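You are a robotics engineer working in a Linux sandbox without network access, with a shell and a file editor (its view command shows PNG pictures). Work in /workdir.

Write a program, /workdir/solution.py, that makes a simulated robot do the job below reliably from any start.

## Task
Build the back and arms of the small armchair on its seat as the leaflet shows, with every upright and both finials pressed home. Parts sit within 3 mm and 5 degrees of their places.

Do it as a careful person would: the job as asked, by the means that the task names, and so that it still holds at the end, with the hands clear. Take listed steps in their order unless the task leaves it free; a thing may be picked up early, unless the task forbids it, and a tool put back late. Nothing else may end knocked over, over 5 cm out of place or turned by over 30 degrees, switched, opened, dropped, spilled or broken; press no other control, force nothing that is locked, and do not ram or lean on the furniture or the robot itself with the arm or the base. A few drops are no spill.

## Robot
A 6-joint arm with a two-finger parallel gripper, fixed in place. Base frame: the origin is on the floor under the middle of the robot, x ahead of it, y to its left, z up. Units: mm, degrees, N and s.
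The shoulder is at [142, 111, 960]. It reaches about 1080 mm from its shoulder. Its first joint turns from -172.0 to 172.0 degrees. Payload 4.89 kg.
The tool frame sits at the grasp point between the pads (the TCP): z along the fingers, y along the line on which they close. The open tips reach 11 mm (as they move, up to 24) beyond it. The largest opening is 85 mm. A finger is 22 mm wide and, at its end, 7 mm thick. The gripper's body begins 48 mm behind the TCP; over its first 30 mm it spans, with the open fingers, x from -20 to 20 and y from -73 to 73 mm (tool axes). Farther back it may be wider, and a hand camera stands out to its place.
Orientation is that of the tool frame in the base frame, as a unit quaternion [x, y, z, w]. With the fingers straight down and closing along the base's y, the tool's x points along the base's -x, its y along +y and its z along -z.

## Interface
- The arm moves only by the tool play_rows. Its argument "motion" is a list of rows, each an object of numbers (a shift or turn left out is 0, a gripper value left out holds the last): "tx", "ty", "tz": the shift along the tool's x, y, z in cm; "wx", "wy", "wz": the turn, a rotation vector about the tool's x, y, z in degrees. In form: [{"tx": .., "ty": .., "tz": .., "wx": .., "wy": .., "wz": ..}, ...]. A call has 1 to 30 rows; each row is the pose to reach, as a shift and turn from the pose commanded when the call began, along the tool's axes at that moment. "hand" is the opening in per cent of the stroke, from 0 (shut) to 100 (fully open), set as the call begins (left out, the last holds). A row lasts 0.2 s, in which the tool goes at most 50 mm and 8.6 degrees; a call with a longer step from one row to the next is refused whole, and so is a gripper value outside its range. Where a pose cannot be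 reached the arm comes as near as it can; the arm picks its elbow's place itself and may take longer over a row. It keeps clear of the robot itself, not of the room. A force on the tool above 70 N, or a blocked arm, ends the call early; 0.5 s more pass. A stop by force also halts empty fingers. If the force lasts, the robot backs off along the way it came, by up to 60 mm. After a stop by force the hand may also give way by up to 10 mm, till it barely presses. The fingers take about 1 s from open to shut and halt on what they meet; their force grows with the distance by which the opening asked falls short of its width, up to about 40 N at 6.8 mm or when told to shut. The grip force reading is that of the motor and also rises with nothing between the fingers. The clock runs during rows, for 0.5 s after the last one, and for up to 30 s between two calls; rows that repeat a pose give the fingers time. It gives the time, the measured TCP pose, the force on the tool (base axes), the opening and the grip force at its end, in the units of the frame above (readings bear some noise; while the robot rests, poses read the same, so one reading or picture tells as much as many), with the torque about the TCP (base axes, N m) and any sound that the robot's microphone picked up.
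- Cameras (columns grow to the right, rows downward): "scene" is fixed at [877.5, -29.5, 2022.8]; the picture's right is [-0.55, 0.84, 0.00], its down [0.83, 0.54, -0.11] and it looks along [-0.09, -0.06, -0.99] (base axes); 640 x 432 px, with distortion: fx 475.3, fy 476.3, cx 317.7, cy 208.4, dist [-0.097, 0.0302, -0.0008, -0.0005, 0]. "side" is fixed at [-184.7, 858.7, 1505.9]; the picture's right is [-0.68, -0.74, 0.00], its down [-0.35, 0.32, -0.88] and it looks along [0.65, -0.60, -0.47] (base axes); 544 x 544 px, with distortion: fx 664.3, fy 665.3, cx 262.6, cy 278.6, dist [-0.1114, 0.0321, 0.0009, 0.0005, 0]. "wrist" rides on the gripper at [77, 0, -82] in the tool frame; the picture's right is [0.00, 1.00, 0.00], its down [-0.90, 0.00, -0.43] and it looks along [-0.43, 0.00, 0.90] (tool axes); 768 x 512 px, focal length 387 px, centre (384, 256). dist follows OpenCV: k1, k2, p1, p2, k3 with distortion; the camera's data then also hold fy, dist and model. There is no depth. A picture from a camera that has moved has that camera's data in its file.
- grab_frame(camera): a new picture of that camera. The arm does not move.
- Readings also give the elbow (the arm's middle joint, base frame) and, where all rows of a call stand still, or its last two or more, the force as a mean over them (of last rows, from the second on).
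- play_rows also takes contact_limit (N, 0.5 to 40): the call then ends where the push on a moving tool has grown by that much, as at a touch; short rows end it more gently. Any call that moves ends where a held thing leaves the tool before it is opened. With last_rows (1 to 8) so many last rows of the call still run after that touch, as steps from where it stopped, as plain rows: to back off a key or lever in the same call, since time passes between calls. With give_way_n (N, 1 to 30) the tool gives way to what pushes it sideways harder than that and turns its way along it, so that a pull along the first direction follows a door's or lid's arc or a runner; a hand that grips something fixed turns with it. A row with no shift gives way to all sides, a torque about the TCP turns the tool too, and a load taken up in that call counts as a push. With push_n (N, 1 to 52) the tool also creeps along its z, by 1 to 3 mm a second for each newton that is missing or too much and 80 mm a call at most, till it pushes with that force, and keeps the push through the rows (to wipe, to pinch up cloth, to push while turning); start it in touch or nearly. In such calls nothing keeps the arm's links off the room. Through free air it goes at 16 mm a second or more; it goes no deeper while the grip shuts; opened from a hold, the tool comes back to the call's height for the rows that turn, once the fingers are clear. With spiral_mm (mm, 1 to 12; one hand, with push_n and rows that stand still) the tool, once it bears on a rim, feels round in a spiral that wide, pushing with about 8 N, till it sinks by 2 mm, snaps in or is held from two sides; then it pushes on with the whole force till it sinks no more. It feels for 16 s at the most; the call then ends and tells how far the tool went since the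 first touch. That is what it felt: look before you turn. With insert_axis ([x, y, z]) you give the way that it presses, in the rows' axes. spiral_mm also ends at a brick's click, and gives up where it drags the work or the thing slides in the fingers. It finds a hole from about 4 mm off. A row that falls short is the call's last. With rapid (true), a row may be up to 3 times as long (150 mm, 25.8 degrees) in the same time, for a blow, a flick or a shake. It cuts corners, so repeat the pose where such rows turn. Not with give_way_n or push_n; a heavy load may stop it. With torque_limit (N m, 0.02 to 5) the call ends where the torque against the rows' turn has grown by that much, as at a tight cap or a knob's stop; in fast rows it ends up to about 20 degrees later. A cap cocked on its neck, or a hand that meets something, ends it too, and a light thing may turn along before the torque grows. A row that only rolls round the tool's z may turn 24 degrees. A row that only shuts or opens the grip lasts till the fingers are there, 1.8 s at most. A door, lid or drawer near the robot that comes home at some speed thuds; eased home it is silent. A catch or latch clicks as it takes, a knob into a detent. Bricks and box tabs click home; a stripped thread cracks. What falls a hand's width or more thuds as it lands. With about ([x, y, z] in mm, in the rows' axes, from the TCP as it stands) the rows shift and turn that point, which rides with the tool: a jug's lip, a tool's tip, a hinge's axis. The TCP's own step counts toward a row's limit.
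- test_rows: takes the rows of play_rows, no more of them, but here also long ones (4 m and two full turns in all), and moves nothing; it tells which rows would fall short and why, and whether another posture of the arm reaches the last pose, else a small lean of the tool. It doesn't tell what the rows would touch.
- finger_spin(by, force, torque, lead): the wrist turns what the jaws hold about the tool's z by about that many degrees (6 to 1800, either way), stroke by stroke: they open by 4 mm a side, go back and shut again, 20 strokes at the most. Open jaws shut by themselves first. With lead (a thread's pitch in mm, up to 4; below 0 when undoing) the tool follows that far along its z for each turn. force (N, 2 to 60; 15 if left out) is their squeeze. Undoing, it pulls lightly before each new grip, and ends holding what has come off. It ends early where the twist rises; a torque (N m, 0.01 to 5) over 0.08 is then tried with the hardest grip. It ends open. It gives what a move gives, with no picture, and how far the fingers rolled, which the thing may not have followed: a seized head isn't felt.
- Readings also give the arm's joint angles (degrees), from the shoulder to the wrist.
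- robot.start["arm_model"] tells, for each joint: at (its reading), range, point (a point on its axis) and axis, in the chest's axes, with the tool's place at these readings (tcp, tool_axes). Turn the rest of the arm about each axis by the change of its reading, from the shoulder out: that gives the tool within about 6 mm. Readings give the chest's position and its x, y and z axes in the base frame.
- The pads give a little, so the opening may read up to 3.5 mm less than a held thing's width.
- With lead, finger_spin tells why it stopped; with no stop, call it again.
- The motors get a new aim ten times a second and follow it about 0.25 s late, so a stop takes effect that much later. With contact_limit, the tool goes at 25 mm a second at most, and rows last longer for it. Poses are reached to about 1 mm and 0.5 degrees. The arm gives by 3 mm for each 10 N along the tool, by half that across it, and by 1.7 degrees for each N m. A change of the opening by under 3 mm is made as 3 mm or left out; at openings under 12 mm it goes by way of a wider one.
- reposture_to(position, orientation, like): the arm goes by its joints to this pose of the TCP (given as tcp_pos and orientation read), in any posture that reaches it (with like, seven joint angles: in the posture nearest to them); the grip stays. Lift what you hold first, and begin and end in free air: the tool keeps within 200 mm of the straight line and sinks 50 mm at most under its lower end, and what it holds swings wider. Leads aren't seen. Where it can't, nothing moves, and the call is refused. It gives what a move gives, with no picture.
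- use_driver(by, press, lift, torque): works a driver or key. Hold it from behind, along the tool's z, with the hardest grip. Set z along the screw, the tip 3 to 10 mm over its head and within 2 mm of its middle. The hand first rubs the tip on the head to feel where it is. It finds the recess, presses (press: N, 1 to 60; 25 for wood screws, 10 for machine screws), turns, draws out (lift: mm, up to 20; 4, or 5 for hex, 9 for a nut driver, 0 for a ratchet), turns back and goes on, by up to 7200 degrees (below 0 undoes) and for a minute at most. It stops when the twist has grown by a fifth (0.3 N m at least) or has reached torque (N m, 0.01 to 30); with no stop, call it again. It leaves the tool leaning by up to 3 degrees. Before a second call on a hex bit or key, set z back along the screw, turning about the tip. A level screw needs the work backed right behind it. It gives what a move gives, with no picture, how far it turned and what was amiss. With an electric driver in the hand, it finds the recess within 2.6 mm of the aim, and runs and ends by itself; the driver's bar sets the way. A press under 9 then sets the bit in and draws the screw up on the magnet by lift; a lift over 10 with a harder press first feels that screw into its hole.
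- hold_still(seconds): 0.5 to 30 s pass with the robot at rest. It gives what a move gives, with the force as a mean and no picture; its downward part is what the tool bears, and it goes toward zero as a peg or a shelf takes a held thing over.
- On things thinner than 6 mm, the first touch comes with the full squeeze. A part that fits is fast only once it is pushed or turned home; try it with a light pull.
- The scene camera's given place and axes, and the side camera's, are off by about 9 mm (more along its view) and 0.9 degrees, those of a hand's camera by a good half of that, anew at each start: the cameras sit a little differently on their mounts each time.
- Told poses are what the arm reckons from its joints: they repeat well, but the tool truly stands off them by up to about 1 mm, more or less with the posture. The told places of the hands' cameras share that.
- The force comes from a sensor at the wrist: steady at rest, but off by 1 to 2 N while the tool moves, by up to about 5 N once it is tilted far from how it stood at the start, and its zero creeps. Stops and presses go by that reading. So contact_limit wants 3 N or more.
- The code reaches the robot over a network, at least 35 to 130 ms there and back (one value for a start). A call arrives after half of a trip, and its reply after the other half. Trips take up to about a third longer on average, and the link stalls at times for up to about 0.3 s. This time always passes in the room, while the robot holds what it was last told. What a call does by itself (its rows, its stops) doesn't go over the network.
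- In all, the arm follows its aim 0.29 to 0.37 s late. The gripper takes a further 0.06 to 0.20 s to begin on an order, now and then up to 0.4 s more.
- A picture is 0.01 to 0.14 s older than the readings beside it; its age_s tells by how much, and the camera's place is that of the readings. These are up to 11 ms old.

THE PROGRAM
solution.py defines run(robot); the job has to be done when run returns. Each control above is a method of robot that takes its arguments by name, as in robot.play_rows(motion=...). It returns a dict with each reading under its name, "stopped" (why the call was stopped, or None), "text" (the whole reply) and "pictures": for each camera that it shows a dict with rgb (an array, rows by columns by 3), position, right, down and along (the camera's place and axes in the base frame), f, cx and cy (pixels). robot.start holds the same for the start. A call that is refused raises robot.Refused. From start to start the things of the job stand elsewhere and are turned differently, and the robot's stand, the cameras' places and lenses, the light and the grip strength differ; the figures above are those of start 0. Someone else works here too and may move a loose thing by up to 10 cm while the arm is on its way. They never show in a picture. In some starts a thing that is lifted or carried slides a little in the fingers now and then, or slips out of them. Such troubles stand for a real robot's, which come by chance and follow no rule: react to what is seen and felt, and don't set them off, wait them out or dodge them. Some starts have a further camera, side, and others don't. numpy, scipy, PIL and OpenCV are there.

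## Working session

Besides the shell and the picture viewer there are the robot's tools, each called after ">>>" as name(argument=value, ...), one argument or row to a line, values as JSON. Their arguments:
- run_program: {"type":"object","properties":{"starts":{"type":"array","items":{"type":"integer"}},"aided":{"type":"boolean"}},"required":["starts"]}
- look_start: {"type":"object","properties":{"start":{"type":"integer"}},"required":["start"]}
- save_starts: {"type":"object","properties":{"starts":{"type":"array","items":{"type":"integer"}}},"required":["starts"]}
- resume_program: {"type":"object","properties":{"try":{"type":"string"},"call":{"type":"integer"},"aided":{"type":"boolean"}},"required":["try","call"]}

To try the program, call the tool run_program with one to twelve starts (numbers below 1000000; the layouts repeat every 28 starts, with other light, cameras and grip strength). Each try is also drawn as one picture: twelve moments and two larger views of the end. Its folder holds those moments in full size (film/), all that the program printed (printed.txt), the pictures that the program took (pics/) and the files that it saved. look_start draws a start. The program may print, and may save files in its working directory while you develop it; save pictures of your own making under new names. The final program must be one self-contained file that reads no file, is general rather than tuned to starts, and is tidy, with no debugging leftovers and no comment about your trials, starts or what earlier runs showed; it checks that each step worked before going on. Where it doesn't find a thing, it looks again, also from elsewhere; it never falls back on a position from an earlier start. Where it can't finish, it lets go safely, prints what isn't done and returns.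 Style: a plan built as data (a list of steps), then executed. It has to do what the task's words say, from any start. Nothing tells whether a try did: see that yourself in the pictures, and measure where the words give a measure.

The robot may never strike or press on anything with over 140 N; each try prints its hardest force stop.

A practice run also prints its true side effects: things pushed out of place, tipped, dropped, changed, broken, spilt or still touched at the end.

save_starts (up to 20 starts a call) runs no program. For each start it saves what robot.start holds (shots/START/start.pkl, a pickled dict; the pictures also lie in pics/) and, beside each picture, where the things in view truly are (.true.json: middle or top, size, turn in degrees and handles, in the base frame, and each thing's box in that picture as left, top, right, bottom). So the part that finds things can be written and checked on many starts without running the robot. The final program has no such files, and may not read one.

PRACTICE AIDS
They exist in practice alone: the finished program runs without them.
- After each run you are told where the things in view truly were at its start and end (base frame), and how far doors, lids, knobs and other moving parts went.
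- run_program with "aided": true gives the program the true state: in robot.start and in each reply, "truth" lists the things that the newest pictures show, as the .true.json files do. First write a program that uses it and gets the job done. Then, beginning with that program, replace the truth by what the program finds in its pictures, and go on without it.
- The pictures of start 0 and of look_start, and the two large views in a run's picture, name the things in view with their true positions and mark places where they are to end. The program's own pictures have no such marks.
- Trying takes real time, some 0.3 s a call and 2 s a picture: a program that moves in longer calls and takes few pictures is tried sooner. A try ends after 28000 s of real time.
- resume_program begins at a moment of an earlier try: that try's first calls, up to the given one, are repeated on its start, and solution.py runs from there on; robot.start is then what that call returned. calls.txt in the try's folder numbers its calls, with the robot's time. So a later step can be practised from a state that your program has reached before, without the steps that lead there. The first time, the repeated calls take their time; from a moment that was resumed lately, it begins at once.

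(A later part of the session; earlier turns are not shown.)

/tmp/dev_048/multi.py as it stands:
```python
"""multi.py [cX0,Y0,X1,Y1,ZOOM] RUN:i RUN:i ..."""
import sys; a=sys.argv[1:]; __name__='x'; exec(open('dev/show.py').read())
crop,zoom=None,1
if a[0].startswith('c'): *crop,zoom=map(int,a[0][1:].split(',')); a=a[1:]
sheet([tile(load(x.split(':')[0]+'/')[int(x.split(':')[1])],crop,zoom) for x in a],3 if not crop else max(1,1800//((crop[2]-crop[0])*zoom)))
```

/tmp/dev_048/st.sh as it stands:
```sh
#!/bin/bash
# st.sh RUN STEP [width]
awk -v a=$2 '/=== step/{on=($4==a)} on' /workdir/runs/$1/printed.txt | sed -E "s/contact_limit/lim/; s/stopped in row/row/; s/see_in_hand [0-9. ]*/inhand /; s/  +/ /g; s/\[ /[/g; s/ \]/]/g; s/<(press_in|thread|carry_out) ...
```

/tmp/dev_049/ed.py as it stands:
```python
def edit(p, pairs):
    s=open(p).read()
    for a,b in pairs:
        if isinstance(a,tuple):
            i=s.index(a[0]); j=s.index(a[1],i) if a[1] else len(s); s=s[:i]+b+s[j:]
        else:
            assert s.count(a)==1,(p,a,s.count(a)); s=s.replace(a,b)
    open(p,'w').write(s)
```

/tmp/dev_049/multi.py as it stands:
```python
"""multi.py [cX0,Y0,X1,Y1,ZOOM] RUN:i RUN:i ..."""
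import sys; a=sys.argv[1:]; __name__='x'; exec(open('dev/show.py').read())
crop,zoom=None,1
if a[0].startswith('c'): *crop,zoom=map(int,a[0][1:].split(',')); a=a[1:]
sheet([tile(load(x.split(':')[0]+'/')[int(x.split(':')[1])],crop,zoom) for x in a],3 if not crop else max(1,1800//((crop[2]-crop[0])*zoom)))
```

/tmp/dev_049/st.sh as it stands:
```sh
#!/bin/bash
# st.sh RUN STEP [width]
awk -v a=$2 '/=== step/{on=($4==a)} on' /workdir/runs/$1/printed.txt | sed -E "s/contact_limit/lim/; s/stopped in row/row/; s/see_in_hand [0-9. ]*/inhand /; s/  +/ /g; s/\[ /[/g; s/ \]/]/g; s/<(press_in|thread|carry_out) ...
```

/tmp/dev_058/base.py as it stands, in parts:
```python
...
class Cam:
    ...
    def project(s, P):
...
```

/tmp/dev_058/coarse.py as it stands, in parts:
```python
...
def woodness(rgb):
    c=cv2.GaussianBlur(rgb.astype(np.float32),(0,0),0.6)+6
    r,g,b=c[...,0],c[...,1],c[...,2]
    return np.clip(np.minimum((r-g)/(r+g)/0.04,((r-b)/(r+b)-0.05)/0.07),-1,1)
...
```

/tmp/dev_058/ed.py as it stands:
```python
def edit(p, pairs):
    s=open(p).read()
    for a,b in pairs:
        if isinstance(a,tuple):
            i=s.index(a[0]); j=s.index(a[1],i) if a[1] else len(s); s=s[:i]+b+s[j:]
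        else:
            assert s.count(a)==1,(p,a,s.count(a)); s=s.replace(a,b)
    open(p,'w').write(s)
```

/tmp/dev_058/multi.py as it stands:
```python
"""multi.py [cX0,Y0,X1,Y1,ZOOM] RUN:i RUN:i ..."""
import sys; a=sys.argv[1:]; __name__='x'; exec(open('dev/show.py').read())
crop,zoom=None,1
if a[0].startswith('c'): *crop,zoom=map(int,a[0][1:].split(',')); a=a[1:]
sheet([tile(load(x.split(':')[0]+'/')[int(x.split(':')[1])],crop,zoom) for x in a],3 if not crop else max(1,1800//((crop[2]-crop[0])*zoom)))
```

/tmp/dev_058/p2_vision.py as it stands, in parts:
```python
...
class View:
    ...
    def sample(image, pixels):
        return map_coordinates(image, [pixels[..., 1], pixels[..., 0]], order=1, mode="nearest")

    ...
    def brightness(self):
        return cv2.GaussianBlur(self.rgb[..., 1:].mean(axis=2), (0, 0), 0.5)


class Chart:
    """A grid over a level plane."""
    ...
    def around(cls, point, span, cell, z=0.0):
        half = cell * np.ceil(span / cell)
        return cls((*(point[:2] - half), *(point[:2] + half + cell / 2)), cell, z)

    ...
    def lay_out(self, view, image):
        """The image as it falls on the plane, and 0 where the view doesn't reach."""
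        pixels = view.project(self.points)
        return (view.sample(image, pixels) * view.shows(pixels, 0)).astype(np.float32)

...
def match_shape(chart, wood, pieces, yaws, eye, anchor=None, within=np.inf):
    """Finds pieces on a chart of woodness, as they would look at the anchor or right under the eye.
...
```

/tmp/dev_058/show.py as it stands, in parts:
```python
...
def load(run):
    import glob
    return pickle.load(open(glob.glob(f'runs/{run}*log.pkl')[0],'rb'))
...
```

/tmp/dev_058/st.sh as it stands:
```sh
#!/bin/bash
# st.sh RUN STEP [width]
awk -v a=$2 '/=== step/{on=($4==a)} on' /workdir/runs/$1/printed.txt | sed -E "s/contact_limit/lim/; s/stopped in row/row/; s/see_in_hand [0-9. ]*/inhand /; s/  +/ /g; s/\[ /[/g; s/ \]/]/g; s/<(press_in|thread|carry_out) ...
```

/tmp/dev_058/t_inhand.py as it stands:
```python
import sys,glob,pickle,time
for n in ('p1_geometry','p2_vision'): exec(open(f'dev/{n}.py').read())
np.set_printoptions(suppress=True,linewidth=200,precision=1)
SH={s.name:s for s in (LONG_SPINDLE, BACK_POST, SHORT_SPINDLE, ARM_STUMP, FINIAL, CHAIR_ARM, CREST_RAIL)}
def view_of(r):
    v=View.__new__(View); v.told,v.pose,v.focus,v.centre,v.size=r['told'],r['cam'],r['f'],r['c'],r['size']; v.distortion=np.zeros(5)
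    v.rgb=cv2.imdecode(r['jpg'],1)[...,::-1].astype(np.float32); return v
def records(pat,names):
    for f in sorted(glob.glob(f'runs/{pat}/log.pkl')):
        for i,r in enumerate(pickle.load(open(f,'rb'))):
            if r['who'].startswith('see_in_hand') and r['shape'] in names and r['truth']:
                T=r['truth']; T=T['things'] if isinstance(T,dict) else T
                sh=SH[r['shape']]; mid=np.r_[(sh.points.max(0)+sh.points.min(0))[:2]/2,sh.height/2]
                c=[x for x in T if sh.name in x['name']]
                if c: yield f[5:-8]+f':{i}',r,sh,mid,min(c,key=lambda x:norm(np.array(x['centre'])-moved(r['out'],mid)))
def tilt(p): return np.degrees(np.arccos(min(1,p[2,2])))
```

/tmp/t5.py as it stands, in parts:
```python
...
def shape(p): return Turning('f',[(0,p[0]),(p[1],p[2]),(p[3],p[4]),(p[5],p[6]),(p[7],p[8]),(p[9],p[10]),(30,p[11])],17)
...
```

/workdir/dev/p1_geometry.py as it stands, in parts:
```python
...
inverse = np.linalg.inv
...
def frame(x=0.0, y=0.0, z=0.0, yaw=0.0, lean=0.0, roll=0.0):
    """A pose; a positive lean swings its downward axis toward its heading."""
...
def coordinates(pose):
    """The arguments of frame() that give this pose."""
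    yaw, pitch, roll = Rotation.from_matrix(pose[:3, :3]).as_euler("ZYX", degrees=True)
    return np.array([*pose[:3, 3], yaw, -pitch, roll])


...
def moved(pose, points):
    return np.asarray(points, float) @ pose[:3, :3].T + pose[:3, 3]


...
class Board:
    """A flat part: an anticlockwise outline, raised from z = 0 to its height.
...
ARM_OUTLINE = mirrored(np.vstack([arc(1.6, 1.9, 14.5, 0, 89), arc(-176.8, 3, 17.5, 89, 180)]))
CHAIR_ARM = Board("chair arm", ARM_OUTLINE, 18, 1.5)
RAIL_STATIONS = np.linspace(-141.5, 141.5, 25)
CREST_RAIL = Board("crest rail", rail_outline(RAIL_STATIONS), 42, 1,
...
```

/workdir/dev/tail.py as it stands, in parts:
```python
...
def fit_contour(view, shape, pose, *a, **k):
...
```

```bash
cd /workdir; python dev/steps.py '063_*' | cut -c1-260; for r in 129 133 135; do echo $r; for s in 9 10; do dev/st.sh 063_start$r $s 130 | grep -E "left|press" | tail -6; done; done; grep -h threaded runs/063_*/printed.txt | sed -E 's/.*threaded //; s/  +/ /g; s/share.*true-fit/t-f/' | cut -c1-150
```

```text
063_start125 .....|5:HOP[238] slid(-51,-9°) TO 11*..|8:14 14 14 14 3*..|11:14 13 14 14 15 16 15 13 13 14 14 15 10*..|14:L140 L96 L51 L7 slid(-4,1°) L1...
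063_start126 ........|8:14 13 11*......|15:<[797] hand was stopped> ok..
063_start127 .....|5:HOP[254] slid(-30,3°) TO 5*|6:13 11*...|10:13 13 14 4*..|13:<[721] hand was stopped> ok|14:PUT PUT ok...
063_start128 .|1:<[43] crest rail isn't where it was> <[77] crest rail isn't where it was> <[111] crest rail isn't where it was> <[144] crest rail isn't where it was> <[176] crest rail isn't where it was> <[208] crest rail isn't where it was> Stopped, as the c
063_start129 ...|3:TO 6*....|8:slid(-11,-3°) TO 11*...|12:slid(-5,-2°) TO 10*.|14:<[798] chair arm isn't where it was> ok..|17:HOP[989] -0*
063_start130 ..................
063_start131 ...|3:HOP[135] slid(-29,-3°) TO 5*....|8:slid(-13,-3°) TO 10*...|12:TO 5*.....
063_start132 ..........|10:13 14 14 3*|11:HOP[545] 10*|12:HOP[602] TO 11*.....
063_start133 .|1:PUT PUT.....|7:TO 5*.......|15:PUT PUT ok..
063_start134 .|1:PUT PUT.............|15:<[857] crest rail isn't where it was> PUT PUT ok..
063_start135 .....|5:13 11*.|7:HOP[331] <[334] back post doesn't sit right> slid(-128,25°) <[336] back post doesn't sit right> slid(-132,17°) PUT PUT TO 5*......|14:<[775] hand was stopped> <[789] chair arm isn't where it was> <[807] chair arm isn't where it w
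063_start136 ....|4:TO 5*.........|14:L139 L95 L51 L9 L1|15:<[830] crest rail doesn't come free> slid(-6,0°) <[859] crest rail has slid> PUT PUT ok..
129
[490] === step 9 press in short spindle t=900
[531] left 4.8
[532] shift<press [756.6 -217.1 818.4] F [-1.2 0.1 3.6] M0.28 gap 14.4 25.3 
[533] shift<press [756.5 -217. 818.1] F [-1.7 0.4 8.6] M0.36 gap 14.4 25.5 
[534] shift<press [756.5 -217. 814.4] F [-2. 0.3 9.5] M0.24 gap 14.4 25.7 snap 
[535] shift<relax<press [756.8 -217.1 814.4] F [-0.6 -0.6 -2.6] M0.22 gap 14.4 25.5 
[589] left 13.0
[591] left 3.8
[592] shift<press [757. 19.3 817.7] F [-0.7 0.6 3.7] M0.15 gap 14.4 25.5 
[593] shift<press [756.9 19.3 817.6] F [-0.8 0.7 9.6] M0.21 gap 14.4 25.8 
[594] shift<press [756.8 19.4 813.9] F [-0.1 0.8 8.1] M0.14 gap 14.4 26.0 snap 
[595] shift<relax<press [757.1 19.4 813.9] F [0.6 0.5 0.2] M0.13 gap 14.4 25.8 
133
[544] left 13.1
[546] left 4.0
[547] shift<press [807. -218.6 818.2] F [1.1 0.8 3.3] M0.06 gap 14.5 24.7 
[548] shift<press [807.2 -218.7 818.1] F [-0.8 1.8 8.9] M0.07 gap 14.5 25.0 
[549] shift<press [807.1 -218.6 815.2] F [0.8 1. 9.2] M0.08 gap 14.5 24.4 snap 
[550] shift<relax<press [807.3 -218.6 815.1] F [1.9 0.4 -0.] M0.11 gap 14.5 24.8 
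[605] shift<press [804.9 18.8 818.2] F [1.1 0.4 4.] M0.05 gap 14.7 25.4 
[606] shift<press [804.7 18.8 818.2] F [0.4 0.6 9.5] M0.01 gap 14.7 25.0 
[607] shift<press [804.6 18.8 818.] F [-0. 0.7 12.8] M0.06 gap 14.7 24.4 
[608] shift<press [804.9 18.7 814.5] F [-0.2 0.9 10.1] M0.08 gap 14.7 25.0 snap 
[609] shift<relax<press [805.2 18.7 814.5] F [1.2 0.5 2.7] M0.10 gap 14.7 25.2 
[610] shift<relax<press [805.3 18.7 814.6] F [1.5 0.3 -0.8] M0.09 gap 14.7 24.7 
135
[504] shift<press [654.6 -168.1 825.] F [0.5 -0.3 5.9] M0.36 gap 14.5 22.1 
[505] shift<press [654.7 -168.2 821.4] F [1.3 -0.5 4.5] M0.33 gap 14.5 21.7 
[506] shift<press [654.8 -168.2 820.1] F [0.9 -0.4 7.5] M0.32 gap 14.5 22.0 
[507] shift<press [654.7 -168. 819.2] F [0.9 -0.3 10.6] M0.30 gap 14.5 22.1 
[508] shift<press [654.9 -168. 815.7] F [-0.1 -0.1 11.] M0.28 gap 14.5 21.4 snap 
[509] shift<relax<press [655.2 -168.1 815.7] F [1.5 -1. -0.5] M0.34 gap 14.5 22.1 
[565] left 13.3
[567] left 4.1
[568] shift<press [657.7 68.7 818.4] F [0.1 -0.1 6.6] M0.37 gap 14.5 21.3 
[569] shift<press [657.8 68.6 818.4] F [-2.1 0.6 13.4] M0.46 gap 14.5 21.8 
[570] shift<press [657.7 68.7 814.9] F [-0.8 0.5 9.8] M0.35 gap 14.5 22.1 snap 
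[571] shift<relax<press [657.8 68.7 814.9] F [1.3 -0.2 4.5] M0.29 gap 14.5 21.6 
0.85,0.99@-0.2 0.97,0.99@0.0 0.46,0.64@17.7 top 0.1 chair arm moved [ 0.6 0.1 0. -0.2 -0. 0.2] t-f [ 0.3 0.4 -0.3] yaw -90.0 tilt 0
0.80,0.87@-1.4 0.96,0.96@0.7 0.46,0.68@17.6 top 0.8 chair arm moved [ 0. -1.5 0.7 0.3 -0. -0.3] t-f [ 0.3 1.3 -1. ] yaw -90.0 tilt 0
0.96,0.98@-0.2 0.91,0.95@0.5 0.69,0.46@13.4 top 0.7 crest rail moved [ 0.2 0.4 -0.2 0. -1.3 0.3] t-f [-0.2 0.1 -0.3] yaw -90.0 tilt 1
0.86,0.94@-0.5 0.88,0.96@0.5 0.44,0.60@16.1 top 0.6 chair arm moved [ 0.7 0.6 0.5 -0.1 -0. 0.2] t-f [-0.2 -0.9 -1.6] yaw -90.0 tilt 0
0.90,0.95@-0.8 0.89,0.96@-0.7 0.68,0.53@14.0 top -0.7 chair arm moved [-0.4 0.5 -0.8 0.3 0. 0.2] t-f [ 0.4 -0.8 -0.3] yaw -90.0 tilt 0
0.93,0.96@-0.4 0.92,0.96@-0.1 0.64,0.31@11.7 top 0.2 crest rail moved [ 0.2 1.2 -0.4 0.1 -0.9 0. ] t-f [-0.6 -0.5 -0.9] yaw -90.0 tilt 1
0.97,0.97@0.5 0.96,0.97@0.6 0.44,0.69@16.5 top 0.5 chair arm moved [ 0.1 0.7 0.5 -0. 0. 0.1] t-f [ 0.4 -0.9 -1.1] yaw -90.0 tilt 0
0.78,0.93@-0.3 0.80,0.94@0.3 0.70,0.60@13.2 top 0.8 chair arm moved [ 0.5 -0.7 0.3 0.3 0.1 0. ] t-f [ 0. 0.4 -1.2] yaw -90.0 tilt 0
0.94,0.96@-0.2 0.93,0.92@0.5 0.67,0.91@3.7 top 0.7 crest rail moved [-0.7 -0.3 -0.2 0.1 -1.3 0. ] t-f [-0.3 -0.1 -0.7] yaw -90.0 tilt 2
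0.85,0.92@1.4 0.96,0.99@2.2 0.49,0.69@17.8 top 2.3 chair arm moved [ 0.7 0.3 2.2 -0.1 -0.4 -0. ] t-f [ 0.1 -0.4 -0.8] yaw -90.0 tilt 0
0.90,0.94@-0.7 0.85,0.96@-0.6 0.69,0.58@14.0 top -0.2 chair arm moved [ 0.1 0.3 -0.7 0.4 0.1 0.2] t-f [ 0.5 -0. 0.3] yaw -90.0 tilt 0
0.95,0.97@0.0 0.92,0.91@0.7 0.68,0.85@3.8 top 0.7 crest rail moved [-0.7 -0.9 0. 0. -1. 0. ] t-f [-0.3 -0.1 -0.4] yaw -90.0 tilt 1
0.86,0.92@-0.6 0.81,0.94@-0.4 0.40,0.55@16.0 top -0.6 chair arm moved [-0.1 -0.6 -0.6 -0.2 -0.1 0.1] t-f [1.3 0.3 0.6] yaw -90.0 tilt 0
0.79,0.98@0.7 0.84,0.97@0.6 0.58,0.58@14.1 top 0.7 chair arm moved [ 0.1 -1.1 0.6 0.2 -0. 0.2] t-f [ 0.6 0.1 -0.9] yaw -90.0 tilt 0
0.96,0.97@0.6 0.92,0.97@0.7 0.63,0.36@11.7 top 0.9 crest rail moved [-0.2 0.6 0.6 -0. -0.6 -0.3] t-f [ 0.3 -0.7 -0.9] yaw -90.0 tilt 1
0.91,0.85@-0.7 0.49,0.95@0.1 0.37,0.53@17.1 top -0.6 chair arm moved [-0.1 -1.1 -0.7 -0.3 -0.1 0.1] t-f [1.5 0.3 0.7] yaw -90.0 tilt 0
0.76,0.94@-0.1 0.80,0.92@-0.2 0.60,0.54@14.2 top 0.3 chair arm moved [ 0.1 -0.8 -0.2 0.5 0.1 -0.1] t-f [ 1. -1.2 -0.2] yaw -90.0 tilt 0
0.94,0.96@-0.1 0.90,0.94@0.5 0.70,0.25@12.5 top 0.4 crest rail moved [-0.1 1.5 -0.1 0.1 -0.9 0.3] t-f [ 0.1 -0.7 -0.2] yaw -90.0 tilt 1
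0.94,0.93@-0.5 0.97,0.96@-0.2 0.49,0.62@16.2 top -0.2 chair arm moved [-0.3 0.6 -0.2 -0.2 -0. 0.1] t-f [ 0.1 -0.2 -0.5] yaw -90.0 tilt 0
0.83,0.93@-1.4 0.94,0.96@0.4 0.40,0.56@17.2 top 0.5 chair arm moved [-0.1 -0.5 0.4 0.2 -0.2 -0.2] t-f [-0.2 0.4 -0.8] yaw -90.0 tilt 0
0.96,0.94@-0.6 0.93,0.96@-0.4 0.72,0.37@11.1 top -0.1 crest rail moved [ 0.1 -0. -0.6 -0. -0.8 -0. ] t-f [-0.7 -0.1 -0.2] yaw -90.0 tilt 1
0.92,0.97@1.6 0.96,0.96@1.6 0.45,0.62@18.0 top 1.7 chair arm moved [ 0.4 1. 1.6 -0.1 -0.3 -0. ] t-f [ 1.5 -0.2 -0.8] yaw -90.0 tilt 1
0.91,0.92@-0.5 0.91,0.94@-0.5 0.63,0.53@13.9 top 0.1 chair arm moved [-0.2 -0.1 -0.5 0.4 0.1 -0.1] t-f [ 1.8 0.9 -0.4] yaw -90.0 tilt 0
0.94,0.96@-0.5 0.93,0.94@1.0 0.27,0.20@7.4 top 0.2 crest rail moved [-0.8 0.4 -0.5 -0. -1.2 -0.1] t-f [ 0.9 0.6 -0.3] yaw -90.0 tilt 1
0.94,0.93@-0.2 0.98,0.96@-0.0 0.49,0.62@16.4 top 0.3 chair arm moved [-0.2 0.9 -0. -0.2 0.1 0.1] t-f [ 0.3 -0.9 -0.9] yaw -90.0 tilt 0
0.91,0.96@-0.3 0.92,0.95@-0.3 0.63,0.56@13.8 top 0.1 chair arm moved [-0.2 1. -0.3 0.2 0.1 0.4] t-f [ 0.8 -0.4 -0.7] yaw -90.0 tilt 0
0.97,0.98@0.2 0.93,0.93@1.7 0.77,0.90@5.2 top 0.4 crest rail moved [-0.5 -0. 0.2 0.1 -0.2 0.3] t-f [-0.1 -0.3 -1.1] yaw -90.0 tilt 0
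0.87,0.88@1.2 0.96,0.96@2.5 0.46,0.70@18.5 top 2.7 chair arm moved [-0.4 0.6 2.5 -0.2 -0.7 0.5] t-f [ 0.7 0.1 -1.3] yaw -90.0 tilt 1
0.89,0.95@-0.1 0.79,0.97@0.8 0.59,0.65@16.4 top 0.1 chair arm moved [-1.1 -0.4 -0.1 -0.3 0. -0.3] t-f [ 0.6 0.8 -0.3] yaw -90.0 tilt 0
0.90,0.94@0.3 0.87,0.94@0.3 0.53,0.64@14.5 top 0.3 chair arm moved [-0.7 1.2 0.3 0.2 -0.1 0.3] t-f [ 0.5 -0.7 -0.5] yaw -90.0 tilt 0
0.93,0.95@0.1 0.91,0.94@0.3 0.68,0.49@12.7 top 0.7 crest rail moved [ 0. -0.4 0.1 0.1 -1. 0.3] t-f [-1.1 0.3 -0.6] yaw -90.0 tilt 1
```

```bash
cd /workdir; dev/st.sh 063_start135 14 170 | head -50; python dev/multi.py 063_start128:40 063_start128:41 063_start135:87
```

```text
[754] === step 14 put on chair arm t=1430
[756] fit#66 post_top back post moved [-2.3 0.5 0. 0. 0. 0.] share 1.00 yaw 0.0 true-fit [1.5 -1.6 -0.3] yaw -144.0 tilt 0
[762] fit#67 locate 1.00 0.53 chair arm moved [-5.1 0.2 0.8 0. 0. 2.6] share 1.00 yaw -159.4 true-fit [0.4 0.1 -0.8] yaw 111.0 tilt 0
[763] set_gap<grasp<take hand: 58.8 [627.9 -524.2 981.] F [1. 0.2 0.1] M0.20 gap 50.4 0.0 
[766] fit#68 confirm chair arm moved [-1.1 0.6 0. 0. 0. -0.] share 1.00 yaw -159.4 true-fit [-0.8 0.3 -0.8] yaw 111.0 tilt 0
[770] fit#69 confirm chair arm moved [0. 0.1 0. 0. 0. -0.] share 0.98 yaw -159.4 true-fit [-0.9 0.4 -0.8] yaw 111.0 tilt 0
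[771] set_gap<grasp<take hand: 0.0 [715.8 -566.3 765.6] F [0.9 -0.1 0.5] M0.16 gap 38.9 21.8 
[772] shift<lift<take lim: 6 [716.6 -566.6 810.2] F [0.7 -0.2 -1.] M0.13 gap 38.9 21.3 
[775] glide<travel<slip_over [645.9 -388.2 899.2] F [0.6 -0.3 0.1] M0.11 gap 0.0 17.8 row 14: the held thing left the tool; the commanded pose is now the measured one 
[775] TROUBLE the hand was row 14: the held thing left the tool; the commanded pose is now the measured one in glide<travel<slip_over
[776] set_gap<free_hand hand: 0.0 [645.9 -388.2 899.3] F [1.1 -0.6 -0.1] M0.21 gap 0.0 18.1 
[779] find tall rack [640. 212. 740. -2. -0. 0.] 0.98 
[779] find short rack [727.9 -308.1 740. -0. -0. 0.] 0.97 
[779] find crest rail [809.3 388.3 740. 76. -0. 0.] 0.86 true-fit [-2.2 -8.1 0.] yaw -14.0 tilt 0
[779] find chair arm [598.1 -537. 740. -130. -0. 0.] 0.73 true-fit [2.7 6.8 9.] yaw -127.0 tilt 90
[782] fit#70 post_top back post moved [-2.6 0.4 0. 0. 0. 0.] share 0.96 yaw 0.0 true-fit [1.7 -1.4 -0.3] yaw -144.0 tilt 0
[784] fit#71 locate 0.76 0.53 chair arm moved [-13.6 6.8 0.8 0. 0. 1.6] share 0.76 yaw -128.4 true-fit [-9.4 -0.8 8.2] yaw -127.0 tilt 90
[785] set_gap<grasp<take hand: 58.8 [594. -418.2 981.2] F [1.3 0.2 0.4] M0.27 gap 50.0 0.0 
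[787] fit#72 confirm chair arm moved [0. -0.4 0. 0. 0. -0.] share 0.42 yaw -128.4 true-fit [-9.1 -1. 8.2] yaw -127.0 tilt 90
[789] fit#73 confirm chair arm moved [0.9 -2. 0. 0. 0. -0.] share 0.32 yaw -128.4 true-fit [-6.9 -1.5 8.2] yaw -127.0 tilt 90
[789] TROUBLE the chair arm isnt where it was in confirm<come_to<grasp<take
[790] set_gap<free_hand hand: 70.6 [682.8 -440.4 765.4] F [0.7 -0.1 0.5] M0.14 gap 60.1 0.0 
[795] find tall rack [640. 212. 740. -2. -0. 0.] 0.98 
[795] find short rack [727.9 -308.1 740. -0. -0. 0.] 0.97 
[795] find crest rail [809.3 388.3 740. 76. -0. 0.] 0.86 true-fit [-2.2 -8.1 0.] yaw -14.0 tilt 0
[795] find chair arm [598.1 -537. 740. -130. -0. 0.] 0.73 true-fit [2.7 6.8 9.] yaw -127.0 tilt 90
[798] fit#74 post_top back post moved [-2.4 0.5 0. 0. 0. 0.] share 0.96 yaw 0.0 true-fit [1.6 -1.6 -0.3] yaw -144.0 tilt 0
[800] fit#75 locate 0.76 0.53 chair arm moved [-13.6 7.1 0.8 0. 0. 1.6] share 0.76 yaw -128.4 true-fit [-9.6 -0.6 8.2] yaw -127.0 tilt 90
[801] set_gap<grasp<take hand: 58.8 [594.5 -417.5 977.9] F [1.2 0.1 0.2] M0.22 gap 50.0 0.0 
[803] fit#76 confirm chair arm moved [-0.1 -0.9 0. 0. 0. -0.] share 0.41 yaw -128.4 true-fit [-8.9 -1.2 8.2] yaw -127.0 tilt 90
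[807] fit#77 confirm chair arm moved [1.1 -1.8 0. 0. 0. -0.] share 0.30 yaw -128.4 true-fit [-6.9 -1.5 8.2] yaw -127.0 tilt 90
[807] TROUBLE the chair arm isnt where it was in confirm<come_to<grasp<take
[815] find tall rack [640. 212. 740. -2. -0. 0.] 0.98 
[815] find short rack [727.9 -308.1 740. -0. -0. 0.] 0.97 
[815] find crest rail [809.3 388.3 740. 76. -0. 0.] 0.86 true-fit [-2.2 -8.1 0.] yaw -14.0 tilt 0
[815] find chair arm [598.1 -537. 740. -130. -0. 0.] 0.73 true-fit [2.7 6.8 9.] yaw -127.0 tilt 90
[818] fit#78 post_top back post moved [-2.4 0.3 0. 0. 0. 0.] share 0.96 yaw 0.0 true-fit [1.6 -1.3 -0.3] yaw -144.0 tilt 0
[820] fit#79 locate 0.83 0.53 chair arm moved [-13.6 7. 0.8 0. 0. 1.7] share 0.83 yaw -128.3 true-fit [-9.3 -0.8 8.2] yaw -127.0 tilt 90
[821] set_gap<grasp<take hand: 58.8 [592.9 -418.1 981.2] F [1.2 0.1 0.6] M0.19 gap 50.0 0.1 
[823] fit#80 confirm chair arm moved [-0. -0. 0. 0. 0. 0.] share 0.41 yaw -128.3 true-fit [-9.3 -0.8 8.2] yaw -127.0 tilt 90
[825] fit#81 confirm chair arm moved [1.2 -2.4 0. 0. 0. 0.] share 0.30 yaw -128.3 true-fit [-6.7 -1.4 8.2] yaw -127.0 tilt 90
[825] TROUBLE the chair arm isnt where it was in confirm<come_to<grasp<take
[833] find tall rack [640. 212. 740. -2. -0. 0.] 0.98 
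[833] find short rack [727.9 -308.1 740. -0. -0. 0.] 0.97 
[833] find crest rail [809.3 388.3 740. 76. -0. 0.] 0.86 true-fit [-2.2 -8.1 0.] yaw -14.0 tilt 0
[833] find chair arm [598.1 -537. 740. -130. -0. 0.] 0.73 true-fit [2.7 6.8 9.] yaw -127.0 tilt 90
[836] fit#82 post_top back post moved [-2.2 0.2 0. 0. 0. 0.] share 1.00 yaw 0.0 true-fit [1.4 -1.3 -0.3] yaw -144.0 tilt 0
[838] fit#83 locate 0.78 0.52 chair arm moved [-13.6 7.2 0.8 0. 0. 1.5] share 0.78 yaw -128.5 true-fit [-9.8 -0.5 8.2] yaw -127.0 tilt 90
[839] set_gap<grasp<take hand: 58.8 [593. -418.7 982.7] F [1.3 0.2 0.6] M0.19 gap 50.0 0.0 
[841] fit#84 confirm chair arm moved [-0.2 -0.9 0. 0. 0. 0.] share 0.43 yaw -128.5 true-fit [-9.2 -1.1 8.2] yaw -127.0 tilt 90
```

View /workdir/pics/show.png

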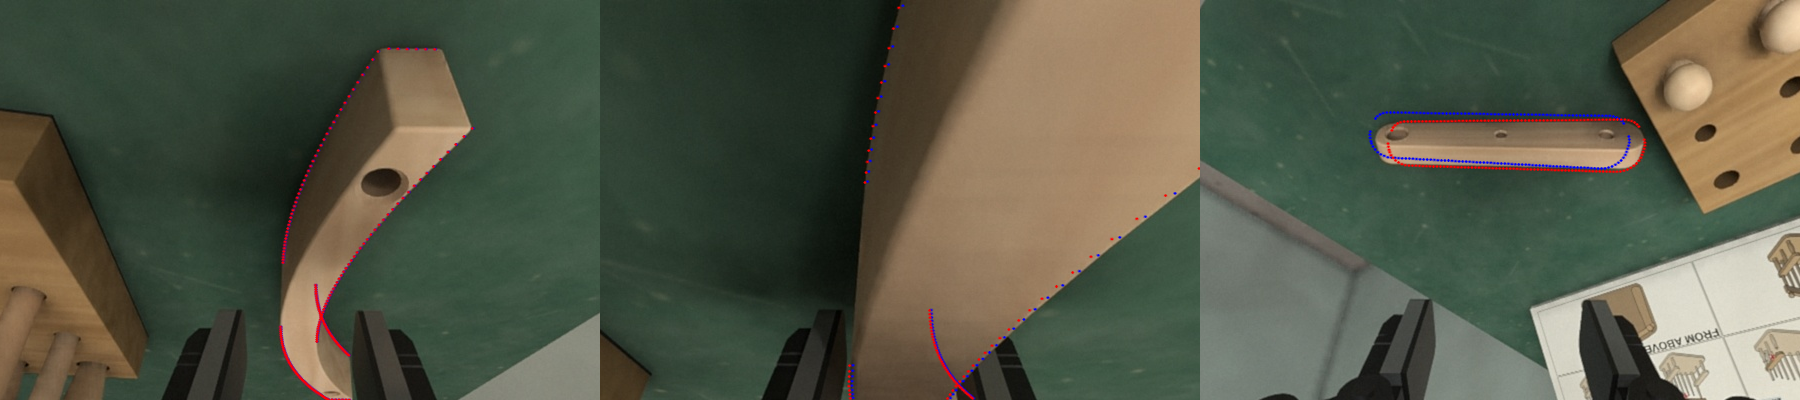

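```bash
cd /workdir; for f in runs/*/printed.txt; do if grep -q "held thing left" $f; then n=$(grep -m1 "held thing left" $f | sed -E 's/^\[([0-9]+)\].*/\1/'); st=$(awk -v n=$n '/=== step/{s=$4" "$7" "$8} /held thing left/{print s; exit}' $f); echo "$(echo $f | cut -d/ -f2) [$n] $st $(awk '/held thing left/{on=1} on && /(locate|pinpoint).*true-fit/{print $(NF-1), $NF; exit}' $f) $(grep -m1 'held thing left' $f | sed -E 's/.*\] +([a-z_<0-9]+) .*\[ *([0-9.]+) +([-0-9.]+) +([0-9.]+) *\] F.*/\1 z\4/' | cut -c1-50)"; fi; done | awk '{split($1,a,"_"); k=a[2] $3; if(!(k in s)){s[k]=1; print}}'
```

```text
017_start7 [401] 14 chair arm tilt 0 glide<travel<enter z831.
019_start25 [394] 14 chair arm tilt 0 shift<take<fetch z809.7
023_start33 [82] 3 long spindle tilt 0 glide<travel<put_down z876.9
023_start37 [392] 13 chair arm tilt 0 glide<travel<slip_over z831.2
028_start77 [755] 13 chair arm tilt 0 glide<travel<slip_over z855.2
035_start5106 [891] 15 crest rail tilt 90 glide<travel<slip_over z871.5
049_start110 [42] 1 boards ready tilt 0 shift<lift<take z798.8
057_start114 [67] 3 long spindle tilt 91 glide<travel<look_at z894.1
058_start110 [738] 12 arm stump tilt 92 glide<hop<_hop2 z930.
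058_start120 [737] 15 crest rail tilt 0 shift<lift<take z813.5
058_start124 [920] 16 finial t=1576 tilt 180 glide<hop<_hop2 z849.2
063_start135 [775] 14 chair arm tilt 90 glide<travel<slip_over z899.2
063_start136 [830] 15 crest rail tilt 0 shift<lift<take z820.7
```

```bash
cd /workdir; sed -n '/^def post_top/,/^def marks_on_seat/p' dev/p2_vision.py; sed -n '/^def grounded/,/^class Board/p' dev/p1_geometry.py; sed -n '/^def frame/,/^def /p' dev/p1_geometry.py; cat dev/x_drop.py dev/x_par.py dev/x_fell.py dev/x_lost.py
```

```text
def post_top(view, place, guesses):
    """The share of a post's top that fits, sought at some offsets from its place, and that top's middle."""
    foot = place - BACK_POST.height * UP
    fits = [fit_contour(view, BACK_POST, frame(*foot + guess), [2, 2, 0, 0, 0, 0], 10, above=BACK_POST.height - 12)
            for guess in guesses]
    pose, share = max(fits, key=lambda fit: fit[1])
    return share, moved(pose, BACK_POST.height * UP)


def turned_as_seen(view, pose):
    """The rail's pose, turned over if need be: only the spindles' holes tell its underside from its top."""
    top_shows, row = moved(inverse(pose), view.eye)[2] > 0, np.array(SPINDLE_ROW)
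    spots = [moved(pose, at_height(bowed(y, 0), CREST_RAIL.height * top_shows)) for y in (row, row + 19)]
    holes, wood = view.sample(view.brightness() + 1, view.project(spots))
    return pose @ frame(z=CREST_RAIL.height, roll=180) if (np.median(holes / wood) < 0.8) == top_shows else pose


def marks_on_seat(view, chart, chair):
def grounded(pose, points):
    """The pose raised or lowered until the lowest of its points is at z = 0."""
    return raised(pose, -moved(pose, points)[:, 2].min())


def unit(vectors):
    return vectors / norm(vectors, axis=-1, keepdims=True)


def wrapped(angle):
    return (angle + 180) % 360 - 180


def arc(x, y, radius, first=0, last=360, count=12):
    angles = np.radians(np.linspace(first, last, count, endpoint=last - first < 360))
    return np.c_[x + radius * np.cos(angles), y + radius * np.sin(angles)]


def at_height(outline, z):
    return np.c_[outline, np.broadcast_to(z, len(outline))]


def mirrored(half):
    return np.vstack([half, half[::-1] * [1, -1]])


def rectangle(x, y, length, width):
    return np.array([[1, 1], [-1, 1], [-1, -1], [1, -1]]) * [length / 2, width / 2] + [x, y]


# ---------------------------------------------------------------- the kit

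class Board:
def frame(x=0.0, y=0.0, z=0.0, yaw=0.0, lean=0.0, roll=0.0):
    """A pose; a positive lean swings its downward axis toward its heading."""
    pose = np.eye(4)
    if yaw or lean or roll:
        pose[:3, :3] = Rotation.from_euler("ZYX", [yaw, -lean, roll], degrees=True).as_matrix()
    pose[:3, 3] = x, y, z
    return pose


def coordinates(pose):

import sys as _sys
_glide0 = Hand.glide
_DROP = {"left": _AFTER}
def _glidex(self, goal, step=40, **options):
    if self.load and self.load[0].shape is _WHAT and "travel" in _callers() and _DROP["left"] is not None:
        a, b = hand_coordinates(self.place), hand_coordinates(goal)
        length = norm(b[:3] - a[:3])
        if length > _DROP["left"]:
            _glide0(self, frame(*(a + (b - a) * _DROP["left"] / length)) @ FINGERS_DOWN, step)
            _DROP["left"] = None
            _say("INJECT", self.place[:3, 3])
            way = (b - a)[:3] / length @ self.place[:3, :3]
            self.play([np.r_[way * 12 * k, 0, 0, 0] for k in range(1, 6)], hand=float(100 * (self.gap + 5) / STROKE))
            self.set_gap(0)
            raise Trouble("injected drop")
        _DROP["left"] -= length
    return _glide0(self, goal, step, **options)
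Hand.glide = _glidex
_WHAT, _AFTER = CREST_RAIL, np.random.default_rng(int(_tm.time())).uniform(10, 110)

_slip0, _tas1, _find0 = Workshop.slip_over, turned_as_seen, Workshop.find
_X = {"n": 0, "fool": 0}
def _slipx(self, step, home, tops):
    if step.shape is not CREST_RAIL:
        return _slip0(self, step, home, tops)
    if _X["n"] >= len(_CASES):
        raise DeadEnd("test")
    lean, skip, _X["fool"] = _CASES[_X["n"]]
    _X["n"] += 1
    part, relief = self.held, self.relief()
    for spot in self.free_spots(part, raised(grounded(frame(lean=lean) @ part.shape.flat, part.shape.points), 6)):
        tool = spot @ self.grip.pose
        if relief.leeway([tool, raised(tool, LIFT), backed(tool, APPROACH)], hand_points(self.grip.opening)) > 5:
            skip -= 1
            if skip < 0:
                break
    _say("INJECT", lean, spot[:3, 3], spot[:3, 2], _X)
    self.put_down(spot)
    self.loose.remove(part); self.lose(part)
    self.take_stock([*self.racks, *self.loose])
    self.fetch(step)
    return _slipx(self, step, home, tops)
Workshop.slip_over = _slipx
def turned_as_seen(view, pose):
    out = _tas1(view, pose)
    if _X["fool"] and abs(out[2, 2]) < 0.7:
        return out @ frame(z=42, roll=180)
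    if out[2, 2] < -0.7:
        _X["fool"] = 0
    return out
_CASES = [(69, 0, 0), (69, 4, 1), (69, 9, 0), (66, 14, 0), (69, 2, 0)]

_restore0 = _restore
def _restore(s, d):
    _restore0(s, d)
    s.take_stock([*s.racks, *s.loose])
def _stop_here(self, step, home, tops):
    raise SystemExit
_thread0 = Workshop.find
def _findx(self, thing):
    _thread0(self, thing)
    if thing.shape is CREST_RAIL and _DONE_AFTER_FIND:
        _say("STANDS")
        raise DeadEnd("test")
Workshop.find = _findx
_DONE_AFTER_FIND = False
```

```bash
cd /workdir; python - <<'E'
import sys; sys.path.insert(0,'dev')
from ed import edit
edit('dev/p1_geometry.py',[
('''CHAIR_ARM = Board("chair arm", ARM_OUTLINE, 18, 1.5)
''','''CHAIR_ARM = Board("chair arm", ARM_OUTLINE, 18, 1.5, None,
                  [frame(roll=90) @ frame(yaw=-1.3), frame(yaw=180, roll=-90) @ frame(yaw=1.3), frame(lean=180)])
'''),])
E
sed -n '/^# The seat.s frame/,/^class Thing/p' dev/p1_geometry.py; cat > dev/t_edge.py <<'E'
exec(open('dev/t_inhand.py').read())
r=pickle.load(open('runs/063_start135/log.pkl','rb'))[87]; v=view_of(r); sh=CHAIR_ARM
c=moved(r['out'],sh.centre); yaw=coordinates(r['out'])[3]
chart=Chart.around(c,330,2.0,r['out'][2,3]); wood=chart.lay_out(v,v.woodness())
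for rest in sh.rests:
    _,rough=match_shape(chart,wood,[moved(rest,p) for p in sh.pieces],yaw+np.arange(-15,16,3),v.eye,c,45)
    p,share=fit_contour(v,sh,rough@rest,[6,6,0,0,0,3],8,True,inverse(rest)); print(coordinates(p),round(share,2))
    if share>0.9: best=p
top=moved(inverse(best),v.eye)[2]>0; print(top, moved(inverse(best),v.eye))
g=np.stack(np.meshgrid(np.arange(-200,20,0.2),np.arange(-22,22,0.2)),-1)
pts=np.concatenate([g,np.full(g.shape[:2]+(1,),18.0*top)],-1)
im=np.stack([v.sample(v.rgb[...,k],v.project(moved(best,pts))) for k in (2,1,0)],-1)
cv2.imwrite('pics/show.png',im)
L=v.brightness()
for x in (-83,-166):
    print(np.array([[v.sample(L,v.project(moved(best,[[x+dx,dy,18*top]])))[0] for dx in range(-12,13,2)] for dy in range(-8,9,2)]).round())
E
python dev/t_edge.py
```

```text
# The seat's frame lies on the table midway between the posts, x toward the back.
FOOT = SEAT.height - HOLE_DEPTH
SIDES = (-120, 120)
SPINDLE_ROW = (-76, -38, 0, 38, 76)
SEAT_HOLES = np.array([(bow(y), y, 5) for y in SPINDLE_ROW]
                      + [(x, y, radius) for x, radius in ((0, 7), (-83, 5), (-166, 6)) for y in SIDES])
POST_TOP = FOOT + BACK_POST.height
ARM_LEVEL = FOOT + 121
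RAIL_LEVEL = FOOT + 216
FINIAL_LEVEL = POST_TOP - 12
TABLE_HEIGHT = 740
NOWHERE = frame(-3000)


@dataclass(eq=False)
class Thing:
[ 608.8 -534.8  740.8 -128.7   -0.     0. ] 0.72
[ 610.3 -538.5  757.3 -127.2   -1.3   90. ] 0.98
[ 718.3 -395.5  757.3   52.4   -1.3  -90. ] 0.63
[ 720.5 -391.3  758.8   53.7   -0.   180. ] 0.58
True [-91.2 269.5 192.5]
[[ 85.  84.  82.  82.  80.  79.  75.  77.  80.  82.  82.  81.  83.]
 [ 87.  86.  84.  83.  84.  93. 100.  87.  80.  82.  82.  83.  84.]
 [ 90.  88.  90.  90. 108. 115. 119. 109. 100.  85.  87.  89.  88.]
 [ 93.  91.  92.  93. 112.  96.  89. 102. 119.  92.  92.  94.  93.]
 [ 94.  94.  92.  90.  73.  58.  62.  69. 108.  94.  94.  95.  94.]
 [ 95.  96.  95.  89.  51.  54.  59.  51.  87.  95.  96.  95.  96.]
 [ 94.  93.  94.  95.  71.  65.  65.  64.  92.  93.  94.  93.  95.]
 [ 97.  96.  95.  97.  97. 102.  97.  99.  99.  95.  94.  93.  97.]
 [100. 100.  96.  97. 100. 108. 106. 108. 101.  98.  97.  98.  98.]]
[[ 65.  66.  66.  65.  74.  83.  84.  76.  77.  80.  81.  83.  83.]
 [ 68.  69.  69.  72. 102. 127. 123. 101.  84.  81.  85.  87.  85.]
 [ 71.  70.  70.  89. 120. 123. 118. 104.  93.  81.  86.  90.  88.]
 [ 72.  70.  68.  90.  99.  90.  86.  84.  80.  79.  83.  88.  88.]
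 [ 74.  72.  68.  71.  69.  72.  79.  79.  64.  73.  81.  87.  87.]
 [ 79.  77.  72.  60.  46.  68.  77.  79.  71.  79.  86.  90.  90.]
 [ 84.  84.  81.  74.  49.  63.  74.  80.  84.  91.  90.  92.  93.]
 [ 88.  90.  90.  90.  90.  83.  85.  92. 102.  98.  95.  97.  97.]
 [ 94.  93.  93.  92. 101. 101. 100. 100. 106.  98. 101. 100. 103.]][ WARN:0@2.467] global loadsave.cpp:1063 imwrite_ Unsupported depth image for selected encoder is fallbacked to CV_8U.
```

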